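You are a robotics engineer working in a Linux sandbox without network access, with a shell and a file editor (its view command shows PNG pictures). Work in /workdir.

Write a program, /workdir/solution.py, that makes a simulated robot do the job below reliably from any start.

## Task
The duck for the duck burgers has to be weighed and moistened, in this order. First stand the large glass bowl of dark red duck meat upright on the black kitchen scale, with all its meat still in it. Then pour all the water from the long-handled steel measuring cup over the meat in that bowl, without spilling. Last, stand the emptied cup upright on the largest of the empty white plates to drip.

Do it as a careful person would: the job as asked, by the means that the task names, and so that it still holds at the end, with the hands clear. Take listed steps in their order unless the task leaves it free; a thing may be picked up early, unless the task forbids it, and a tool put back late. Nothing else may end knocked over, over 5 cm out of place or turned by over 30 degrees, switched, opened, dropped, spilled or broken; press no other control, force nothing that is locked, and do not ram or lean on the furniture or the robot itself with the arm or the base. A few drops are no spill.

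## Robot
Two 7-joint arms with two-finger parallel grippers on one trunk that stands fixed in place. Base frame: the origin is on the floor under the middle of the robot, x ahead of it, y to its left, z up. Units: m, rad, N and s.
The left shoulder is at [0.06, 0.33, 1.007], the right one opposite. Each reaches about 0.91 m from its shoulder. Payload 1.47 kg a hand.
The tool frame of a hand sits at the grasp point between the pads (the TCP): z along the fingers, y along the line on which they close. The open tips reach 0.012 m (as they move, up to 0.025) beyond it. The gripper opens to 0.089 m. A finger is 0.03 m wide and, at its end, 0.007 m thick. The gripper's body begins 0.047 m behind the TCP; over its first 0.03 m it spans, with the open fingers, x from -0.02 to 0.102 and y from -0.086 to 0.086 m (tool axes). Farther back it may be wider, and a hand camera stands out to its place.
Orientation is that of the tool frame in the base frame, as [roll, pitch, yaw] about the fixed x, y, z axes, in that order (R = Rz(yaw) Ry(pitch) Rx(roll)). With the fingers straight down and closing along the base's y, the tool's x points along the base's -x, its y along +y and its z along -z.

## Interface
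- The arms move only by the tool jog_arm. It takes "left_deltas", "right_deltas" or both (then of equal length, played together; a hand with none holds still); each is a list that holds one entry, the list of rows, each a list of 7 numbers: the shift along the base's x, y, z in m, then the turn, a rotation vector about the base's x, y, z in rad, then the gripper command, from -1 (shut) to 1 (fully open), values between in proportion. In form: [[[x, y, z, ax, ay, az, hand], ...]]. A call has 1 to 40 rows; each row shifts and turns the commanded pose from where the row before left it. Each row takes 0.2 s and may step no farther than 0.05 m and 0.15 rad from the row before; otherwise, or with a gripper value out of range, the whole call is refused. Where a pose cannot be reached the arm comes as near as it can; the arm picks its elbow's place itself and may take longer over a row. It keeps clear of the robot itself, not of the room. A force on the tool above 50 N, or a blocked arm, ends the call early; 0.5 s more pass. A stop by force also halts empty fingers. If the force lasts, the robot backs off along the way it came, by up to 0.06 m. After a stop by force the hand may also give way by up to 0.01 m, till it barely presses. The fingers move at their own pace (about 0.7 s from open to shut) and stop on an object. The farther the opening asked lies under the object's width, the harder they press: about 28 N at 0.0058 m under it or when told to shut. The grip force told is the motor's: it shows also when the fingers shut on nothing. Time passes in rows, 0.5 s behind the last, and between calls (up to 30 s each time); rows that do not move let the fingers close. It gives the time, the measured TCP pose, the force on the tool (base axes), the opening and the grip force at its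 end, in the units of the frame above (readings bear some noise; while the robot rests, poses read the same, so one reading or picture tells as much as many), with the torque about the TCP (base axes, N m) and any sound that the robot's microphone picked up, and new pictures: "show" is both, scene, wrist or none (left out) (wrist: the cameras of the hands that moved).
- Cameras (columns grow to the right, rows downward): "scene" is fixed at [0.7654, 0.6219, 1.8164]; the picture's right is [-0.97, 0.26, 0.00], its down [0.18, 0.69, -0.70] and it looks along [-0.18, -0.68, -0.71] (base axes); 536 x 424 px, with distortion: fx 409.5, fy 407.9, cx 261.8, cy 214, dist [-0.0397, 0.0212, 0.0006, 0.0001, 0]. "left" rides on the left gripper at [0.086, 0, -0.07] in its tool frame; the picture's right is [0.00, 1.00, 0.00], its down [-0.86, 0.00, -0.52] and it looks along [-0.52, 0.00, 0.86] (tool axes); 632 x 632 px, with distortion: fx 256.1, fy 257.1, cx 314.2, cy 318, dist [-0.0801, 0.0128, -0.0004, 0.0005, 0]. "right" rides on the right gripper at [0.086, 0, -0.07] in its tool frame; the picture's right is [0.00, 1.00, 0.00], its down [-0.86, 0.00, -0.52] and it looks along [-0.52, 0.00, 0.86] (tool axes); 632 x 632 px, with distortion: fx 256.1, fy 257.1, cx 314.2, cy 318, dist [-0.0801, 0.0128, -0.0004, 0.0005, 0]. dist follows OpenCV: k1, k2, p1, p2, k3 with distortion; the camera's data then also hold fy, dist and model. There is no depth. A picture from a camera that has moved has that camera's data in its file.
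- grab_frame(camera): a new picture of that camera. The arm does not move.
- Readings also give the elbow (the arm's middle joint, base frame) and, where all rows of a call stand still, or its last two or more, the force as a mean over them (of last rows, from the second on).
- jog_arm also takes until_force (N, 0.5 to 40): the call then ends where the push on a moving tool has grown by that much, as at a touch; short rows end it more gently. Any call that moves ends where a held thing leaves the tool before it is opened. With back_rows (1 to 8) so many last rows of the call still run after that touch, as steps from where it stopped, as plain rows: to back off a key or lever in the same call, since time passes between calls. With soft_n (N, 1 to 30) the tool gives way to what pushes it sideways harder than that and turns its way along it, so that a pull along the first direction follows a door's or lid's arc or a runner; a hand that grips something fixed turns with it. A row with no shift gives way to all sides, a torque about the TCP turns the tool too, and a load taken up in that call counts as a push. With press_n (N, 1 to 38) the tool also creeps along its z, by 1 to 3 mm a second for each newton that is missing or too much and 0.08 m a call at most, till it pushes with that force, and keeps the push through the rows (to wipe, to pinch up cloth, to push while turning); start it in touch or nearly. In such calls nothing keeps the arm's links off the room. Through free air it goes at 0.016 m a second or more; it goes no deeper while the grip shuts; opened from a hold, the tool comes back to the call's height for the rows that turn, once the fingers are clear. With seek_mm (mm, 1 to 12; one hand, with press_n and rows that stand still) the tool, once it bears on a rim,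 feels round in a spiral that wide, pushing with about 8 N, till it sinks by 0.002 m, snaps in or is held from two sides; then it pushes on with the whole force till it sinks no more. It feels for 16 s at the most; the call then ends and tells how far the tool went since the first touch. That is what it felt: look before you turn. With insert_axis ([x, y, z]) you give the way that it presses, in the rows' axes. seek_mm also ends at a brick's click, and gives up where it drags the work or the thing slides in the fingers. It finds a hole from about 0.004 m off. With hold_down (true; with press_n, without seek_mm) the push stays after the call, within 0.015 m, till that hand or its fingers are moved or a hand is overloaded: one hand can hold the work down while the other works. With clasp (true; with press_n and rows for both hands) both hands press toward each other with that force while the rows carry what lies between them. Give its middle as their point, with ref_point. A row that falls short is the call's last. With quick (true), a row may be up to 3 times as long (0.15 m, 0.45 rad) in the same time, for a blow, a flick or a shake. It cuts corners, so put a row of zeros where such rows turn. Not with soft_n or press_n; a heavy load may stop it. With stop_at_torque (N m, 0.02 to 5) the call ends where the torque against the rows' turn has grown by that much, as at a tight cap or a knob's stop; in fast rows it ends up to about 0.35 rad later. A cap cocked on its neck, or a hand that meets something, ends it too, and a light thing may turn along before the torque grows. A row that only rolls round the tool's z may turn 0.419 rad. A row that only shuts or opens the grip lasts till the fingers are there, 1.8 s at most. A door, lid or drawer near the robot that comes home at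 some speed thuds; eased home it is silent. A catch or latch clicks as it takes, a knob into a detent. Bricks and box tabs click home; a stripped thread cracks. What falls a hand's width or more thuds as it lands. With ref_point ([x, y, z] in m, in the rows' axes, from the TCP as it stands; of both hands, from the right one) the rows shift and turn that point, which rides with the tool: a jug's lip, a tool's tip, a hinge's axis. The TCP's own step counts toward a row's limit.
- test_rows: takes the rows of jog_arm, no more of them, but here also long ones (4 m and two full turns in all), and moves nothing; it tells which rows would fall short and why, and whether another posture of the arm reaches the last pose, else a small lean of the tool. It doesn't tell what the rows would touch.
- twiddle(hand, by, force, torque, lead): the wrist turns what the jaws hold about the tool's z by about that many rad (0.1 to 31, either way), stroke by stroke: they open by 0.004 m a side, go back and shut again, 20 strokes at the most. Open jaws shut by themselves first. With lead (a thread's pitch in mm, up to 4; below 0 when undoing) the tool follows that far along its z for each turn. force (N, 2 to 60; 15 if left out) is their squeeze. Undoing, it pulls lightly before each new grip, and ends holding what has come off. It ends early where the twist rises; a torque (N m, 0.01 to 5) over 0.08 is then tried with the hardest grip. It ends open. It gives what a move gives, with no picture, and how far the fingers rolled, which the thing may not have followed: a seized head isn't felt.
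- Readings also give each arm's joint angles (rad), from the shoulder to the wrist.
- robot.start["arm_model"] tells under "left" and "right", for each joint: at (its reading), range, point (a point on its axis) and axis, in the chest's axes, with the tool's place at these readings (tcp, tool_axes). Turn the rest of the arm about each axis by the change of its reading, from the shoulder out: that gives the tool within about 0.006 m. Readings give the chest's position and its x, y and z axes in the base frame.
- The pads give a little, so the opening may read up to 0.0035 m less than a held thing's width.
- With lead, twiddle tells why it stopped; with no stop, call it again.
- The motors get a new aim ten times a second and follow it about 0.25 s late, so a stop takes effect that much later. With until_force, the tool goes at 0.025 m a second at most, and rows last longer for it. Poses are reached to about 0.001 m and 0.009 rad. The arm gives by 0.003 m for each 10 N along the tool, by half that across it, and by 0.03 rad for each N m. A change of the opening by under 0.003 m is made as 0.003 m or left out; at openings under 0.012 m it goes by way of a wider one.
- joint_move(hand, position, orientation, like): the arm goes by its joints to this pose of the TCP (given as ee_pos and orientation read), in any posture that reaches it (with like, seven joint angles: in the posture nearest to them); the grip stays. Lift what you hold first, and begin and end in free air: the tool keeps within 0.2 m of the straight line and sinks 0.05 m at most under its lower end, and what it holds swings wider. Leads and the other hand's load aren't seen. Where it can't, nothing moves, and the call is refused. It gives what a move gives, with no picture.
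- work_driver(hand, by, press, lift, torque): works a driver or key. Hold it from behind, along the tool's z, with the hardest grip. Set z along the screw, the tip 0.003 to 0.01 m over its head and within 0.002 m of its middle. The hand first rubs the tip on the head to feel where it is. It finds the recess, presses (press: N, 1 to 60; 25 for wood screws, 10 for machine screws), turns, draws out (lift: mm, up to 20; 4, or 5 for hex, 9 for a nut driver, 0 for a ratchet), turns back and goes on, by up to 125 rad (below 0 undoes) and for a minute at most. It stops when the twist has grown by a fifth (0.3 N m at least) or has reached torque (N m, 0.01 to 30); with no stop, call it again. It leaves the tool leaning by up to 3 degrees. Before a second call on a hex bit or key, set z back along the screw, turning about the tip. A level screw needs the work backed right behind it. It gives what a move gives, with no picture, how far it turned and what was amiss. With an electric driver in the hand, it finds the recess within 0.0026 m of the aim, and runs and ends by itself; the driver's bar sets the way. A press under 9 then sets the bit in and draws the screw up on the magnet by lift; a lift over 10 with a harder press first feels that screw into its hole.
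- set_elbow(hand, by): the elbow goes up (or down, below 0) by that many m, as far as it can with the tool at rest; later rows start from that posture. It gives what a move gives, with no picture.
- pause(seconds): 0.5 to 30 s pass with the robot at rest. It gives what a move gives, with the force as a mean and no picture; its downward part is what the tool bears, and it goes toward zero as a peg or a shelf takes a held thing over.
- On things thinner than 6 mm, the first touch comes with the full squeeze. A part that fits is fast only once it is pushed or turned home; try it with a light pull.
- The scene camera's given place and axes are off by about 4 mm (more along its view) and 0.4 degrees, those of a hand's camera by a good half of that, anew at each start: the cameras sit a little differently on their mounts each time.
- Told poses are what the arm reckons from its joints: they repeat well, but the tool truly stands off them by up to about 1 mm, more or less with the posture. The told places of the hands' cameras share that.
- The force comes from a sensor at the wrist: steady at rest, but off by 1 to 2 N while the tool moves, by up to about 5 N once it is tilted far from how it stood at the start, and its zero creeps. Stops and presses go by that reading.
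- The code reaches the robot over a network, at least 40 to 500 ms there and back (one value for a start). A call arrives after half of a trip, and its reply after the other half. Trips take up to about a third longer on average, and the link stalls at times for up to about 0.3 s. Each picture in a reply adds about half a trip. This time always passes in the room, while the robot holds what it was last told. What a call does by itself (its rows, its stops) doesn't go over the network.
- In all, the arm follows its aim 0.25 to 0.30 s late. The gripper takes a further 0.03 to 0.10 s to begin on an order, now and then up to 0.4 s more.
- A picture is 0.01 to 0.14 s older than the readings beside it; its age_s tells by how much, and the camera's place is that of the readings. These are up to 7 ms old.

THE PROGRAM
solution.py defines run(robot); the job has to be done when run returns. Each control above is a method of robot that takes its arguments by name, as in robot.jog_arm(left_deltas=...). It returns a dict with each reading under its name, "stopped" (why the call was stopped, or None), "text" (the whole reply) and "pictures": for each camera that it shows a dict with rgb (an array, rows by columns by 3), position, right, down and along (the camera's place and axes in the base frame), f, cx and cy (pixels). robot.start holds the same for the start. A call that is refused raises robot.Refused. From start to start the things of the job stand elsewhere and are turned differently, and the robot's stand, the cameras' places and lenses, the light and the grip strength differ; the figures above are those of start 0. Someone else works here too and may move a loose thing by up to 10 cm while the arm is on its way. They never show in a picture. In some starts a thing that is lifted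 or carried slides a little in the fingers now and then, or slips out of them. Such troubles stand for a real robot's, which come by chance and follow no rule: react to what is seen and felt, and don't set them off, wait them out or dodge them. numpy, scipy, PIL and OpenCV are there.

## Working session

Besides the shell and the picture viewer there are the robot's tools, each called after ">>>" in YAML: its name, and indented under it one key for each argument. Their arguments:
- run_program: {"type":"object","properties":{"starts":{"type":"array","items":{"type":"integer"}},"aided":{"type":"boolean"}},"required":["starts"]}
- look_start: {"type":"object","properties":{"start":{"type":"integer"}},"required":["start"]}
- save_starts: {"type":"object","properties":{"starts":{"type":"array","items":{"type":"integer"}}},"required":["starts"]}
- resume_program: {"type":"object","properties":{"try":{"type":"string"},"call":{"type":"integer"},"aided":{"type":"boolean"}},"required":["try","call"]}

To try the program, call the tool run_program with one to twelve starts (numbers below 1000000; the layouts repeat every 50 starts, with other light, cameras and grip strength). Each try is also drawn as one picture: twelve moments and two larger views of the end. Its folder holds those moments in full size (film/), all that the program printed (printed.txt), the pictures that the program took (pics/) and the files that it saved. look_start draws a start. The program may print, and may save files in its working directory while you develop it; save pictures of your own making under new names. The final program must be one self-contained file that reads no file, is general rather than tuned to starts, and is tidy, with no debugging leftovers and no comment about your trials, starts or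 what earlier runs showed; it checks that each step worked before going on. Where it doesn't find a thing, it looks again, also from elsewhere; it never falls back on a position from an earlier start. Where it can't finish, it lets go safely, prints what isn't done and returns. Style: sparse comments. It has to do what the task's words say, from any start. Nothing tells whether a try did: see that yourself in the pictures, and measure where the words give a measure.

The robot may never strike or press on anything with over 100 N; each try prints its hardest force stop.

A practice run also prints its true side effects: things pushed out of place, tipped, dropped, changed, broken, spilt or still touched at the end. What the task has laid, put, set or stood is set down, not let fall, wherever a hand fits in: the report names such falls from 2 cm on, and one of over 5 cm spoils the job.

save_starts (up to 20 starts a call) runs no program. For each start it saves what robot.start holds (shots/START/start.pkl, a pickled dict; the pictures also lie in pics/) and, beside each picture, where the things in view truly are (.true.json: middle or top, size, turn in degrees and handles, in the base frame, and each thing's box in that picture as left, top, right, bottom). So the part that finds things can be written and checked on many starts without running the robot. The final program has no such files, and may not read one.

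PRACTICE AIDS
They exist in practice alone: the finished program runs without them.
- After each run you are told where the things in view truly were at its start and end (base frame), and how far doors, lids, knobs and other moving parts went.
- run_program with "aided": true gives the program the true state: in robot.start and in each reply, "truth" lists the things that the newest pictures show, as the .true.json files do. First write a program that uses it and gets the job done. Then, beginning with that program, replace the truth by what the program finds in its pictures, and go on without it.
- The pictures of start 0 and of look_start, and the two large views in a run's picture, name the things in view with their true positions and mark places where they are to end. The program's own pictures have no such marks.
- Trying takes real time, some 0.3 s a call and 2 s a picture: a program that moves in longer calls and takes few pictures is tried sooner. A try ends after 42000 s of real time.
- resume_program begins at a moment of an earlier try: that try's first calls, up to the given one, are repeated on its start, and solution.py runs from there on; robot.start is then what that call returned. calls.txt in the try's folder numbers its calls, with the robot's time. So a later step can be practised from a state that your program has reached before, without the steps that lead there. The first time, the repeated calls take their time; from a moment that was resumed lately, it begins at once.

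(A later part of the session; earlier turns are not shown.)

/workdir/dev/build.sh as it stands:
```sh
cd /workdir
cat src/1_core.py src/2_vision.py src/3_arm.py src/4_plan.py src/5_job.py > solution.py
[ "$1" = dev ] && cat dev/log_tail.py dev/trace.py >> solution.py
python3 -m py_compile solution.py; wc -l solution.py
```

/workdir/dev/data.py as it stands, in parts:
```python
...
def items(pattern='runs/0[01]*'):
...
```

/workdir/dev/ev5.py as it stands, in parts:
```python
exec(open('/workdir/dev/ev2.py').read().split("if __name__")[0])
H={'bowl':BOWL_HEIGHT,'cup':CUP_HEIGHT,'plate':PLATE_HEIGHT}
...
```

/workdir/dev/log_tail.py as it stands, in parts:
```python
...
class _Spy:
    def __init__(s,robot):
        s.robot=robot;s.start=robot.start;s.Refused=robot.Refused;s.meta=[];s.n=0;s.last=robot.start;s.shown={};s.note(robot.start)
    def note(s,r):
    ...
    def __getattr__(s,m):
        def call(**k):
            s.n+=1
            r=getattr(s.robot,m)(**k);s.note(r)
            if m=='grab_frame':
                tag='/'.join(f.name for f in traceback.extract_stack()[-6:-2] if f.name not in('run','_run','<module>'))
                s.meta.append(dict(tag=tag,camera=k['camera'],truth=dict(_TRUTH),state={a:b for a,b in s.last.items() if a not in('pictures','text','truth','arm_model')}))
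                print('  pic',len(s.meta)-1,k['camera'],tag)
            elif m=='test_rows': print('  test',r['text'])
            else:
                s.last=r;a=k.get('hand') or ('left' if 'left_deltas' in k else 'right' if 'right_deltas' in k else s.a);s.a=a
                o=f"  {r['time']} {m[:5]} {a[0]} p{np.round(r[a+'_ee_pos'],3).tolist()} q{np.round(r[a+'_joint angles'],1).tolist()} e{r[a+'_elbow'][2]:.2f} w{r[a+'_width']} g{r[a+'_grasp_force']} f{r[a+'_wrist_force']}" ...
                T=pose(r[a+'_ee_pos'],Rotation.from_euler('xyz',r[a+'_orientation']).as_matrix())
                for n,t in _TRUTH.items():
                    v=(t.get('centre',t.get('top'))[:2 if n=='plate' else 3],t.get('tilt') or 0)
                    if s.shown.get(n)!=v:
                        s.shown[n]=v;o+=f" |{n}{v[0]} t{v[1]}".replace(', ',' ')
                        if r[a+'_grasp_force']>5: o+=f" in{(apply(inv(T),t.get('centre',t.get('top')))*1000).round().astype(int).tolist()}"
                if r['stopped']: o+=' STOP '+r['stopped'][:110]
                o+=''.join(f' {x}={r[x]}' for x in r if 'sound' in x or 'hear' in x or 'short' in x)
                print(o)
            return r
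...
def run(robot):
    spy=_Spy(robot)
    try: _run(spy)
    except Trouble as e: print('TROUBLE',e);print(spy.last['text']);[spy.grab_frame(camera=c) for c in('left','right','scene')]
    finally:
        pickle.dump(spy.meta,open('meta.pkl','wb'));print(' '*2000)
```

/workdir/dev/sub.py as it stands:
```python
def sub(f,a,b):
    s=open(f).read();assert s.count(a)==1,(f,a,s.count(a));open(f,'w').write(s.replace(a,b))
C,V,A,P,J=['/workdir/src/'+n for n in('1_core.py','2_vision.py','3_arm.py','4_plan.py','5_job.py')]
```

```bash
cd /workdir && python3 - <<'E'
import sys;sys.path.insert(0,'/workdir/dev')
from sub import *
L='dev/log_tail.py'
sub(L,"s.meta=[];","s.meta=[];s.moves=[];")
sub(L,"                s.last=r;a=k","                s.moves.append((m,k,*[{a:b for a,b in x.items() if a not in('pictures','text','truth','arm_model')} for x in(s.last,r)]))\n                s.last=r;a=k")
sub(L,"pickle.dump(spy.meta,","pickle.dump((robot.start['arm_model'],spy.moves),open('moves.pkl','wb'));pickle.dump(spy.meta,")
sub(L,"print(' '*2000)","print('.'*5)")
E
sh dev/build.sh dev
```

```text
1080 solution.py
```

>>> run_program:
  starts: [37,42,43,44]
  aided: true

```text
start 37: the program ran to its end; ended at 266 s after 133 calls; force stops 0; side effects: none; picture: runs/016_start37/film.png
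truly, at the start (base frame, m): large glass bowl middle [0.92, -0.198, 0.968], turned -177.0 degrees; kitchen scale pan top [0.617, 0.265, 0.948], turned 90.0 degrees; measuring cup middle [0.615, 0.058, 0.956], turned -33.0 degrees; side plate top [0.836, 0.054, 0.936], turned -8.0 degrees; tomato ketchup bottle flip lid middle [0.565, 0.44, 1.13], turned to -0.0 degrees (shut 0.0, open 150.0); kitchen scale middle [0.635, 0.265, 0.939], turned 90.0 degrees; tomato ketchup bottle middle [0.565, 0.44, 1.028], turned 90.0 degrees; half burger wrapper middle [0.686, -0.679, 0.947], its own corners [[0.684, -0.664, 0.934], [0.694, -0.667, 0.936], [0.698, -0.711, 0.93], [0.692, -0.713, 0.93]], 39% lying open; beef burger half middle [0.689, -0.704, 0.948]; beef burger half middle [0.69, -0.738, 0.948]
truly, at the end (base frame, m): large glass bowl middle [0.617, 0.268, 0.986], turned -172.0 degrees; kitchen scale pan top [0.617, 0.265, 0.948], turned 90.0 degrees; measuring cup middle [0.871, 0.028, 0.962], turned -37.0 degrees; side plate top [0.836, 0.054, 0.936], turned -8.0 degrees; tomato ketchup bottle flip lid middle [0.565, 0.44, 1.13], turned to -0.0 degrees (shut 0.0, open 150.0); duck meat piece middle [0.616, 0.303, 0.989]; duck meat piece middle [0.621, 0.234, 0.991]; tomato ketchup bottle middle [0.565, 0.44, 1.028], turned 90.0 degrees; duck meat piece middle [0.617, 0.268, 0.966]; kitchen scale middle [0.635, 0.265, 0.939], turned 90.0 degrees; kitchen scale tare button middle [0.721, 0.32, 0.949], slid to -0.0 (shut 0.0, open 0.002); mild mustard bottle middle [0.56, 0.54, 1.022], turned 90.0 degrees; bun heel middle [0.83, 0.304, 0.938]; salt shaker middle [0.56, 0.64, 0.974], turned 90.0 degrees
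truly, parts that move: tomato ketchup bottle flip lid turns from 0 (shut) to 150 (open) degrees: -0 at the start, -0 to -0 on the way, -0 at the end; scoop thumb lever turns from 0 (shut) to 12 (open) degrees: -0 at the start, -0 to -0 on the way, -0 at the end; kitchen scale tare button slides from 0 (shut) to 2 (open) mm: -0 at the start, -0 to -0 on the way, -0 at the end
, 0.933] yaw0 err[1, -1]
  234.6 jog_a l p[0.58 0.08 1.088] q[0.1 -0.2 0.4 2.3 -0.4 0.2 0.5] e1.30 w0.0792 g24.6 f[0.7 0.2 -1.0] |cup[0.615 0.057 1.077] t0 in[17, 12, 38]
  239.2 jog_a l p[0.838 0.054 1.088] q[0.1 0.8 0.4 1.0 -0.4 0.5 0.2] e1.18 w0.0792 g25.1 f[0.6 -0.3 -0.8] |cup[0.871 0.028 1.077] t0 in[17, 13, 37]
  pic 34 left rest_cup/carry/g/check_grip
  inhand cup 2mm 1deg
  pic 35 left g/advance/rest_cup/glance
  see plate 0.09 [0.898, -0.084, 0.931] yaw0 err[62, -138] MISS
  pic 36 right g/advance/rest_cup/glance
  see plate 0.97 [0.832, 0.049, 0.938] yaw0 err[-4, -5]
  242.8 jog_a l p[0.838 0.053 1.026] q[0.1 0.8 0.3 1.2 -0.5 0.4 0.3] e1.18 w0.0792 g24.9 f[0.7 0.0 -0.6] |cup[0.871 0.028 1.016] t0 in[17, 13, 37]
  pic 37 left rest_cup/carry/g/check_grip
  inhand cup 2mm 1deg
  pic 38 left g/advance/rest_cup/glance
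  see plate 0.49 [0.838, 0.052, 0.932] yaw0 err[2, -2] MISS
  pic 39 right g/advance/rest_cup/glance
  see plate 0.98 [0.835, 0.052, 0.935] yaw0 err[-1, -2]
  246.0 jog_a l p[0.838 0.053 1.003] q[0.1 0.8 0.3 1.2 -0.5 0.3 0.3] e1.17 w0.0792 g25.2 f[0.8 -0.1 -0.9] |cup[0.871 0.028 0.993] t0 in[18, 12, 37]
  247.2 pause l p[0.838 0.053 1.003] q[0.1 0.8 0.3 1.2 -0.5 0.3 0.3] e1.17 w0.0792 g25.0 f[0.9 -0.3 -0.8]
  251.4 jog_a l p[0.838 0.053 0.973] q[0.2 0.8 0.3 1.2 -0.5 0.2 0.3] e1.16 w0.0792 g25.0 f[1.4 0.0 0.7] |cup[0.871 0.028 0.962] t0 in[17, 12, 37] STOP stopped in row 17 (left hand): the force on the tool changed by as much as was asked; the commanded pose now l
  253.0 jog_a l p[0.838 0.053 0.973] q[0.2 0.8 0.3 1.2 -0.5 0.2 0.3] e1.16 w0.0888 g0.1 f[0.8 0.1 0.0]
  255.8 jog_a l p[0.795 0.069 1.041] q[0.1 0.6 0.3 1.5 -0.4 0.3 0.3] e1.22 w0.0888 g0.0 f[0.7 -0.1 -0.3]
  257.6 jog_a l p[0.748 0.084 1.115] q[-0.0 0.4 0.4 1.6 -0.3 0.3 0.2] e1.26 w0.0888 g0.1 f[1.0 0.0 -0.1]
  pic 40 left g/advance/rest_cup/inspect
  see cup 0.96 [0.841, 0.052, 0.933] yaw-37 err[4, -3]
  pic 41 left g/advance/rest_cup/glance
  see plate 0.94 [0.837, 0.053, 0.933] yaw0 err[1, -1]
  262.6 jog_a l p[0.523 0.28 1.127] q[-0.1 -0.6 0.2 2.5 0.3 0.3 -0.2] e1.28 w0.0888 g0.0 f[0.9 -0.3 -0.1]
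  pic 42 left g/advance/inspect_bowl/inspect
  see bowl 0.87 [0.617, 0.267, 0.949] yaw0 err[0, -1]
  meat 938
  pic 43 left g/advance/glance
  see cup 1.03 [0.849, 0.045, 0.93] yaw-39 err[13, -9]
  266.2 jog_a l p[0.523 0.281 1.23] q[-0.1 -0.6 0.2 2.2 0.2 0.6 -0.2] e1.28 w0.0888 g0.0 f[1.0 0.1 -0.1]
The bowl is on the scale, the water is poured and the cup is on the plate.
.....

start 42: the program ran to its end; ended at 186 s after 98 calls; force stops 0; side effects: none; picture: runs/016_start42/film.png
truly, at the start (base frame, m): large glass bowl middle [0.92, -0.219, 0.968], turned 90.0 degrees; kitchen scale pan top [0.617, 0.265, 0.948], turned 90.0 degrees; measuring cup middle [0.583, 0.024, 0.956], turned -48.0 degrees; side plate top [0.819, 0.001, 0.936], turned -79.0 degrees; tomato ketchup bottle flip lid middle [0.565, 0.44, 1.13], turned to -0.0 degrees (shut 0.0, open 150.0); tomato ketchup bottle middle [0.565, 0.44, 1.028], turned 90.0 degrees; kitchen scale middle [0.635, 0.265, 0.939], turned 90.0 degrees
truly, at the end (base frame, m): large glass bowl middle [0.62, 0.26, 0.986], turned 127.0 degrees; kitchen scale pan top [0.617, 0.265, 0.948], turned 90.0 degrees; measuring cup middle [0.84, -0.034, 0.962], turned -58.0 degrees; side plate top [0.819, 0.001, 0.936], turned -79.0 degrees; tomato ketchup bottle flip lid middle [0.565, 0.44, 1.13], turned to -0.0 degrees (shut 0.0, open 150.0); duck meat piece middle [0.592, 0.24, 0.991]; duck meat piece middle [0.648, 0.279, 0.989]; tomato ketchup bottle middle [0.565, 0.44, 1.028], turned 90.0 degrees; duck meat piece middle [0.619, 0.26, 0.966]; kitchen scale middle [0.635, 0.265, 0.939], turned 90.0 degrees; kitchen scale tare button middle [0.721, 0.32, 0.949], slid to -0.0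 (shut 0.0, open 0.002); mild mustard bottle middle [0.56, 0.54, 1.022], turned 90.0 degrees; bun heel middle [0.83, 0.304, 0.938]
truly, parts that move: tomato ketchup bottle flip lid turns from 0 (shut) to 150 (open) degrees: -0 at the start, -0 to -0 on the way, -0 at the end; scoop thumb lever turns from 0 (shut) to 12 (open) degrees: -0 at the start, -0 to -0 on the way, -0 at the end; kitchen scale tare button slides from 0 (shut) to 2 (open) mm: -0 at the start, -0 to -0 on the way, -0 at the end
.30 w0.0792 g28.3 f[-0.4 0.2 -0.5] |cup[0.631 0.208 1.09] t0 in[16, 24, 36]
  pic 28 left pour/tilt/g/check_grip
  inhand cup 3mm 2deg
  pic 29 left g/advance/rest_cup/glance
  see plate 0.90 [0.816, 0.002, 0.935] yaw0 err[-3, 1]
  161.7 jog_a l p[0.816 0.003 1.088] q[0.3 0.7 0.2 1.1 -0.3 0.5 0.1] e1.19 w0.0792 g27.9 f[-0.3 0.6 -0.1] |cup[0.841 -0.034 1.078] t0 in[16, 24, 36]
  pic 30 left rest_cup/carry/g/check_grip
  inhand cup 3mm 2deg
  pic 31 left g/advance/rest_cup/glance
  see plate 0.14 [0.954, -0.068, 0.935] yaw0 err[135, -69] MISS
  pic 32 right g/advance/rest_cup/glance
  see plate 0.97 [0.816, -0.006, 0.939] yaw0 err[-3, -7]
  164.8 jog_a l p[0.815 0.002 1.026] q[0.3 0.8 0.2 1.2 -0.3 0.3 0.2] e1.18 w0.0792 g27.7 f[-0.2 0.5 -0.2] |cup[0.839 -0.034 1.016] t0 in[16, 24, 35]
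  pic 33 left rest_cup/carry/g/check_grip
  inhand cup 2mm 1deg
  pic 34 left g/advance/rest_cup/glance
  see plate 0.59 [0.818, 0.002, 0.935] yaw0 err[-1, 1]
  167.1 jog_a l p[0.815 0.003 1.002] q[0.3 0.8 0.2 1.2 -0.3 0.3 0.2] e1.18 w0.0792 g27.9 f[-0.2 0.4 -0.5] |cup[0.84 -0.034 0.991] t0 in[16, 24, 36]
  168.3 pause l p[0.815 0.003 1.003] q[0.3 0.8 0.2 1.2 -0.3 0.3 0.2] e1.18 w0.0792 g27.7 f[-0.1 0.4 -0.5] |cup[0.84 -0.034 0.992] t0 in[16, 24, 35]
  172.4 jog_a l p[0.816 0.002 0.973] q[0.3 0.8 0.2 1.3 -0.3 0.2 0.2] e1.17 w0.0792 g27.5 f[-0.1 0.4 1.2] |cup[0.84 -0.034 0.962] t0 in[15, 24, 35] STOP stopped in row 17 (left hand): the force on the tool changed by as much as was asked; the commanded pose now l
  173.9 jog_a l p[0.816 0.002 0.973] q[0.3 0.8 0.2 1.3 -0.3 0.2 0.2] e1.17 w0.0889 g0.1 f[-0.3 0.3 0.6]
  176.6 jog_a l p[0.774 0.021 1.041] q[0.2 0.6 0.2 1.5 -0.3 0.2 0.2] e1.23 w0.0889 g0.0 f[-0.3 0.3 0.3]
  178.2 jog_a l p[0.73 0.039 1.115] q[0.2 0.3 0.3 1.6 -0.2 0.3 0.1] e1.27 w0.0889 g0.1 f[-0.4 0.5 0.3]
  pic 35 left g/advance/rest_cup/inspect
  see cup 0.92 [0.82, 0.001, 0.93] yaw-59 err[3, -2]
  pic 36 left g/advance/rest_cup/glance
  see plate 0.94 [0.818, 0.001, 0.934] yaw0 err[-1, 0]
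  182.7 jog_a l p[0.535 0.273 1.128] q[0.1 -0.5 0.1 2.5 0.1 0.3 -0.1] e1.28 w0.0889 g0.1 f[-0.2 0.4 0.2]
  pic 37 left g/advance/inspect_bowl/inspect
  see bowl 0.84 [0.619, 0.26, 0.951] yaw0 err[-1, 0]
  meat 907
  pic 38 left g/advance/glance
  see cup 1.04 [0.828, -0.011, 0.926] yaw-59 err[11, -14]
  186.2 jog_a l p[0.535 0.272 1.23] q[0.0 -0.5 0.1 2.2 0.1 0.6 -0.1] e1.28 w0.0889 g0.0 f[-0.5 0.6 0.2]
The bowl is on the scale, the water is poured and the cup is on the plate.
.....

start 43: the program ran to its end; ended at 175 s after 97 calls; force stops 0; side effects: none; picture: runs/016_start43/film.png
truly, at the start (base frame, m): large glass bowl middle [0.92, -0.319, 0.968], turned 90.0 degrees; kitchen scale pan top [0.617, 0.165, 0.948], turned 90.0 degrees; measuring cup middle [0.582, -0.098, 0.956], turned 77.0 degrees; side plate top [0.793, -0.1, 0.936], turned -5.0 degrees; tomato ketchup bottle flip lid middle [0.565, 0.34, 1.13], turned to -0.0 degrees (shut 0.0, open 150.0); tomato ketchup bottle middle [0.565, 0.34, 1.028], turned 90.0 degrees; kitchen scale middle [0.635, 0.165, 0.939], turned 90.0 degrees; mild mustard bottle middle [0.56, 0.44, 1.022], turned 90.0 degrees
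truly, at the end (base frame, m): large glass bowl middle [0.62, 0.167, 0.986], turned 140.0 degrees; kitchen scale pan top [0.617, 0.165, 0.948], turned 90.0 degrees; measuring cup middle [0.823, -0.071, 0.962], turned 40.0 degrees; side plate top [0.793, -0.1, 0.936], turned -5.0 degrees; duck meat piece middle [0.598, 0.141, 0.991]; tomato ketchup bottle flip lid middle [0.565, 0.34, 1.13], turned to -0.0 degrees (shut 0.0, open 150.0); duck meat piece middle [0.643, 0.193, 0.989]; duck meat piece middle [0.619, 0.168, 0.966]; kitchen scale middle [0.635, 0.165, 0.939], turned 90.0 degrees; tomato ketchup bottle middle [0.565, 0.34, 1.028], turned 90.0 degrees; kitchen scale tare button middle [0.721, 0.22, 0.949], slid to -0.0 (shut 0.0, open 0.002); mild mustard bottle middle [0.56, 0.44, 1.022], turned 90.0 degrees; pepper mill middle [0.56, 0.62, 1.02], turned 90.0 degrees; salt shaker middle [0.56, 0.54, 0.974], turned 90.0 degrees; bun heel middle [0.83, 0.205, 0.938]; side plate middle [0.793, -0.1, 0.94], turned -5.0 degrees
truly, parts that move: tomato ketchup bottle flip lid turns from 0 (shut) to 150 (open) degrees: -0 at the start, -0 to -0 on the way, -0 at the end; scoop thumb lever turns from 0 (shut) to 12 (open) degrees: -0 at the start, -0 to -0 on the way, -0 at the end; kitchen scale tare button slides from 0 (shut) to 2 (open) mm: -0 at the start, -0 to -0 on the way, -0 at the end
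99] q[0.7 0.6 -0.5 1.4 0.5 0.5 -0.3] e1.23 w0.0772 g27.9 f[-0.2 -0.2 -0.8] |cup[0.823 -0.069 1.088] t5 in[14, -15, 32]
  pic 30 right rest_cup/carry/g/check_grip
  inhand cup 1mm 2deg
  pic 31 right g/advance/rest_cup/glance
  see plate 0.24 [0.796, -0.098, 0.929] yaw0 err[3, 2] MISS
  pic 32 left g/advance/rest_cup/glance
  see plate 0.97 [0.788, -0.088, 0.939] yaw0 err[-5, 12]
  152.6 jog_a r p[0.796 -0.093 1.039] q[0.7 0.6 -0.4 1.5 0.5 0.3 -0.3] e1.22 w0.0772 g27.5 f[-0.1 -0.1 -0.7] |cup[0.823 -0.069 1.028] t5 in[14, -15, 32]
  pic 33 right rest_cup/carry/g/check_grip
  inhand cup 1mm 2deg
  pic 34 right g/advance/rest_cup/glance
  see plate 0.54 [0.795, -0.097, 0.93] yaw0 err[2, 3] MISS
  pic 35 left g/advance/rest_cup/glance
  see plate 0.98 [0.789, -0.089, 0.938] yaw0 err[-4, 11]
  155.1 jog_a r p[0.796 -0.095 1.015] q[0.6 0.6 -0.4 1.5 0.6 0.3 -0.4] e1.22 w0.0772 g27.5 f[0.2 -0.1 -0.7] |cup[0.823 -0.07 1.004] t5 in[14, -15, 32]
  156.1 pause r p[0.796 -0.095 1.015] q[0.6 0.6 -0.4 1.5 0.6 0.3 -0.4] e1.22 w0.0772 g28.1 f[0.2 -0.1 -0.7]
  160.9 jog_a r p[0.796 -0.094 0.977] q[0.6 0.7 -0.3 1.5 0.6 0.2 -0.4] e1.21 w0.0772 g27.6 f[0.3 0.0 -0.5] |cup[0.822 -0.069 0.966] t5 in[14, -16, 32]
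  162.4 jog_a r p[0.796 -0.095 0.977] q[0.6 0.7 -0.3 1.5 0.6 0.2 -0.4] e1.21 w0.0772 g28.0 f[-0.1 0.1 0.1] |cup[0.823 -0.07 0.966] t5 in[14, -16, 32] STOP stopped in row 4 (right hand): the force on the tool changed by as much as was asked; the commanded pose now l
  163.8 jog_a r p[0.796 -0.095 0.977] q[0.6 0.7 -0.3 1.5 0.6 0.2 -0.4] e1.21 w0.0888 g0.1 f[0.1 0.1 -0.1] |cup[0.823 -0.071 0.962] t0
  166.4 jog_a r p[0.754 -0.109 1.047] q[0.7 0.4 -0.4 1.7 0.5 0.3 -0.4] e1.25 w0.0888 g0.0 f[0.2 -0.1 -0.2]
  168.0 jog_a r p[0.703 -0.126 1.116] q[0.9 0.2 -0.6 1.9 0.3 0.3 -0.2] e1.29 w0.0888 g0.0 f[0.1 -0.2 -0.2]
  pic 36 right g/advance/rest_cup/inspect
  see cup 0.95 [0.795, -0.095, 0.929] yaw40 err[5, 4]
  pic 37 right g/advance/rest_cup/glance
  see plate 0.94 [0.796, -0.097, 0.929] yaw0 err[3, 3]
  172.0 jog_a r p[0.552 0.108 1.127] q[1.1 0.1 -0.4 1.9 0.1 0.3 -0.1] e1.29 w0.0888 g0.1 f[0.2 -0.2 -0.2]
  pic 38 right g/advance/inspect_bowl/inspect
  see bowl 0.94 [0.622, 0.171, 0.948] yaw0 err[2, 4]
  meat 911
  pic 39 right g/advance/glance
  see cup 1.00 [0.796, -0.098, 0.93] yaw43 err[6, 1]
  175.0 jog_a r p[0.553 0.108 1.23] q[1.1 0.1 -0.4 1.6 0.1 0.6 -0.0] e1.30 w0.0888 g0.1 f[0.2 -0.1 -0.2]
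The bowl is on the scale, the water is poured and the cup is on the plate.
.....

start 44: the program ran to its end; ended at 185 s after 101 calls; force stops 0; side effects: none; picture: runs/016_start44/film.png
truly, at the start (base frame, m): large glass bowl middle [0.933, -0.164, 0.968], turned 98.0 degrees; kitchen scale pan top [0.617, 0.265, 0.948], turned 90.0 degrees; measuring cup middle [0.631, -0.01, 0.956], turned -129.0 degrees; side plate top [0.85, 0.11, 0.936], turned 90.0 degrees; tomato ketchup bottle flip lid middle [0.565, 0.44, 1.13], turned to -0.0 degrees (shut 0.0, open 150.0)
truly, at the end (base frame, m): large glass bowl middle [0.619, 0.27, 0.986], turned 127.0 degrees; kitchen scale pan top [0.617, 0.265, 0.948], turned 90.0 degrees; measuring cup middle [0.808, 0.098, 0.962], turned -165.0 degrees; side plate top [0.85, 0.11, 0.936], turned 90.0 degrees; tomato ketchup bottle flip lid middle [0.565, 0.44, 1.13], turned to -0.0 degrees (shut 0.0, open 150.0); duck meat piece middle [0.591, 0.25, 0.991]; tomato ketchup bottle middle [0.565, 0.44, 1.028], turned 90.0 degrees; duck meat piece middle [0.647, 0.289, 0.989]; duck meat piece middle [0.618, 0.27, 0.966]; kitchen scale middle [0.635, 0.265, 0.939], turned 90.0 degrees; kitchen scale tare button middle [0.721, 0.32, 0.949], slid to -0.0 (shut 0.0, open 0.002); mild mustard bottle middle [0.56, 0.54, 1.022], turned 90.0 degrees; bun heel middle [0.83, 0.304, 0.938]; salt shaker middle [0.56, 0.64, 0.974], turned 90.0 degrees
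truly, parts that move: tomato ketchup bottle flip lid turns from 0 (shut) to 150 (open) degrees: -0 at the start, -0 to -0 on the way, -0 at the end; scoop thumb lever turns from 0 (shut) to 12 (open) degrees: -0 at the start, -0 to -0 on the way, -0 at the end; kitchen scale tare button slides from 0 (shut) to 2 (open) mm: -0 at the start, -0 to -0 on the way, -0 at the end
w is in reach
  155.8 jog_a l p[0.595 0.236 1.23] q[-0.6 -0.3 0.7 1.9 0.0 0.8 0.3] e1.30 w0.0788 g26.4 f[-0.4 -0.4 -0.6]
  157.3 joint l p[0.596 0.235 1.23] q[-0.0 -0.2 0.3 1.9 -0.3 0.8 0.5] e1.30 w0.0788 g25.9 f[-0.2 -0.1 -0.3] |cup[0.564 0.209 1.217] t0 in[-34, 21, -15]
  pic 29 left g/advance/rest_cup/glance
  see plate 1.00 [0.85, 0.113, 0.928] yaw0 err[0, 3]
  162.4 jog_a l p[0.836 0.112 1.089] q[0.1 0.7 0.3 1.0 -0.3 0.7 0.2] e1.19 w0.0788 g26.1 f[-0.3 -0.5 -0.4] |cup[0.796 0.1 1.077] t0 in[-35, 22, -16]
  pic 30 left rest_cup/carry/g/check_grip
  inhand cup 3mm 1deg
  pic 31 left g/advance/rest_cup/glance
  see plate 0.61 [0.851, 0.111, 0.928] yaw0 err[1, 1]
  164.8 jog_a l p[0.847 0.108 1.028] q[0.1 0.8 0.3 1.1 -0.3 0.6 0.2] e1.17 w0.0788 g25.6 f[-0.4 -0.6 -0.4] |cup[0.807 0.097 1.016] t0 in[-34, 22, -16]
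  pic 32 left rest_cup/carry/g/check_grip
  inhand cup 4mm 0deg
  pic 33 left g/advance/rest_cup/glance
  see plate 0.77 [0.851, 0.111, 0.928] yaw0 err[1, 1]
  167.1 jog_a l p[0.848 0.109 1.004] q[0.1 0.8 0.3 1.1 -0.3 0.5 0.2] e1.17 w0.0788 g26.2 f[-0.3 -0.5 -0.5] |cup[0.807 0.098 0.992] t0 in[-34, 21, -16]
  168.2 pause l p[0.848 0.108 1.004] q[0.1 0.8 0.3 1.1 -0.3 0.5 0.2] e1.17 w0.0788 g26.1 f[-0.4 -0.5 -0.5]
  172.2 jog_a l p[0.848 0.108 0.974] q[0.1 0.8 0.3 1.2 -0.4 0.4 0.2] e1.17 w0.0785 g26.3 f[-0.4 -0.5 0.7] |cup[0.808 0.098 0.962] t0 in[-35, 21, -15] STOP stopped in row 17 (left hand): the force on the tool changed by as much as was asked; the commanded pose now l
  173.7 jog_a l p[0.848 0.108 0.975] q[0.1 0.8 0.3 1.2 -0.4 0.4 0.2] e1.17 w0.0886 g0.0 f[-0.3 -0.7 0.4]
  176.3 jog_a l p[0.808 0.119 1.048] q[0.0 0.6 0.3 1.3 -0.3 0.5 0.2] e1.22 w0.0886 g0.0 f[-0.4 -0.9 0.1]
  177.9 jog_a l p[0.756 0.134 1.115] q[-0.0 0.3 0.3 1.6 -0.3 0.3 0.2] e1.27 w0.0886 g0.0 f[-0.2 -0.7 0.2]
  pic 34 left g/advance/rest_cup/inspect
  see cup 0.96 [0.851, 0.109, 0.93] yaw-165 err[1, 0]
  pic 35 left g/advance/rest_cup/glance
  see plate 0.94 [0.851, 0.111, 0.929] yaw0 err[1, 1]
  182.0 jog_a l p[0.524 0.279 1.127] q[-0.1 -0.6 0.2 2.5 0.3 0.3 -0.2] e1.28 w0.0886 g0.1 f[-0.2 -0.7 0.2]
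  pic 36 left g/advance/inspect_bowl/inspect
  see bowl 0.86 [0.619, 0.27, 0.945] yaw0 err[0, 0]
  meat 883
  pic 37 left g/advance/glance
  see cup 0.96 [0.857, 0.106, 0.926] yaw-167 err[7, -3]
  185.1 jog_a l p[0.524 0.279 1.23] q[-0.1 -0.6 0.2 2.2 0.2 0.6 -0.2] e1.28 w0.0886 g0.1 f[-0.2 -0.7 0.2]
The bowl is on the scale, the water is poured and the cup is on the plate.
.....
```

```bash
cd /workdir && sed -i "s/print('.'\*5)/print(' '*2000)/" dev/log_tail.py && cat > dev/ctl.py <<'E'
import pickle,glob,numpy as np
from scipy.spatial.transform import Rotation as R
np.set_printoptions(precision=2,suppress=True,linewidth=200)
def rot(a,t):
    K=np.array([[0,-a[2],a[1]],[a[2],0,-a[0]],[-a[1],a[0],0]]);return np.eye(3)+np.sin(t)*K+(1-np.cos(t))*K@K
def fk(m,q):
    Rm=np.eye(3);t=np.array([0,0,1.007]);P=[];A=[]
    for p,a,at,x in zip(m['point'],m['axis'],m['at'],q):
        P.append(Rm@p+t);A.append(Rm@a);Rm=Rm@rot(np.array(a)/np.linalg.norm(a),x-at);t=P[-1]-Rm@p
    tcp=Rm@m['tcp']+t;P=np.array(P);A=np.array(A)
    return tcp,Rm@np.array(m['tool_axes']).T,np.vstack([np.cross(A,tcp-P).T,A.T]),P
def load(pat='runs/016*'):
    out=[]
    for d in sorted(glob.glob('/workdir/'+pat)):
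        M,mv=pickle.load(open(d+'/moves.pkl','rb'))
        for n,k,a,b in mv:
            if n!='jog_arm' or b['stopped']: continue
            h='left' if 'left_deltas' in k else 'right'
            out.append((d[-2:],b['time'],M[h],np.array(a[h+'_joint angles']),np.array(k[h+'_deltas'][0])[:,:6],np.array(b[h+'_joint angles']),h))
    return out
def sim(m,q,rows,W=np.ones(7),null=None,sub=2):
    q=q.copy();p,Rm,J,_=fk(m,q)
    for r in rows:
        for _ in range(sub):
            p=p+r[:3]/sub;Rm=R.from_rotvec(r[3:]/sub).as_matrix()@Rm
            c,Rc,J,_=fk(m,q);e=np.r_[p-c,R.from_matrix(Rm@Rc.T).as_rotvec()]
            Jp=W[:,None]*np.linalg.pinv(J*W)
            q+=Jp@e
            if null is not None: q+=(np.eye(7)-Jp@J)@null(q,m)
    return q
if __name__=='__main__':
    E=[]
    for s,t,m,q0,rows,q1,h in load():
        q=sim(m,q0,rows);e=np.abs(q-q1).max();E.append(e)
        if e>.12: print(s,t,h[0],len(rows),q0,q1,'err',q-q1)
    print(len(E),np.percentile(E,[25,50,75,90]))
E
python3 dev/ctl.py | tail -50
```

```text
37 119.0 l 14 [-0.21 -0.23  0.59  2.46 -0.7   0.02  0.87] [-1.48 -0.28  1.74  2.3  -1.07 -0.2   1.28] err [ 0.02  0.01 -0.    0.03  0.13 -0.   -0.12]
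37 128.7 l 11 [-1.39 -0.15  1.69  2.29 -1.1  -0.08  1.24] [-1.4   0.42  1.99  2.13 -1.2   0.56  1.04] err [-0.14 -0.1   0.09  0.02  0.12 -0.09 -0.06]
37 157.3 l 20 [-1.94  0.3   2.08  2.21 -0.84  0.29  2.65] [-1.13  2.06  2.15  2.45 -2.48  1.46  3.06] err [-0.85 -1.67 -0.06 -0.23 -0.02 -1.24  1.51]
37 161.8 l 18 [-1.13  2.06  2.15  2.45 -2.48  1.46  3.06] [-1.13  2.06  2.15  2.45 -2.48  1.46  3.05] err [ 0.28 -0.48  0.11 -0.49  0.65  0.4  -0.91]
37 169.0 l 23 [-1.13  2.06  2.15  2.45 -2.48  1.46  3.05] [-1.36  1.52  2.05  2.22 -1.78  1.07  1.38] err [ 0.1   0.18  0.08  0.02 -0.1   0.18 -0.04]
42 143.6 l 20 [-0.11 -0.1   0.27  2.25  0.07  0.12  1.96] [ 0.35 -0.09 -0.21  2.49  0.03 -0.54  2.34] err [ 0.16 -0.   -0.16 -0.    0.   -0.   -0.02]
44 134.8 l 25 [ 0.91 -0.02 -0.69  1.94 -0.32  0.71  2.05] [-0.46 -0.14  0.54  2.23 -0.8   0.18  3.08] err [ 1.18  0.01 -1.13 -0.04 -0.29  0.13  0.2 ]
44 140.0 l 20 [-0.46 -0.14  0.54  2.23 -0.8   0.18  3.08] [-1.25 -0.56  1.33  2.52  0.09 -0.53  2.9 ] err [ 0.72  0.3  -0.71 -0.29 -2.48  0.8   2.11]
44 146.8 l 16 [-1.25 -0.56  1.33  2.52  0.09 -0.53  2.9 ] [-0.98 -0.05  1.16  1.95 -0.23  0.68  1.99] err [ 0.13  0.02 -0.12 -0.01 -0.02  0.02  0.01]
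191 [0.01 0.01 0.02 0.04]
```

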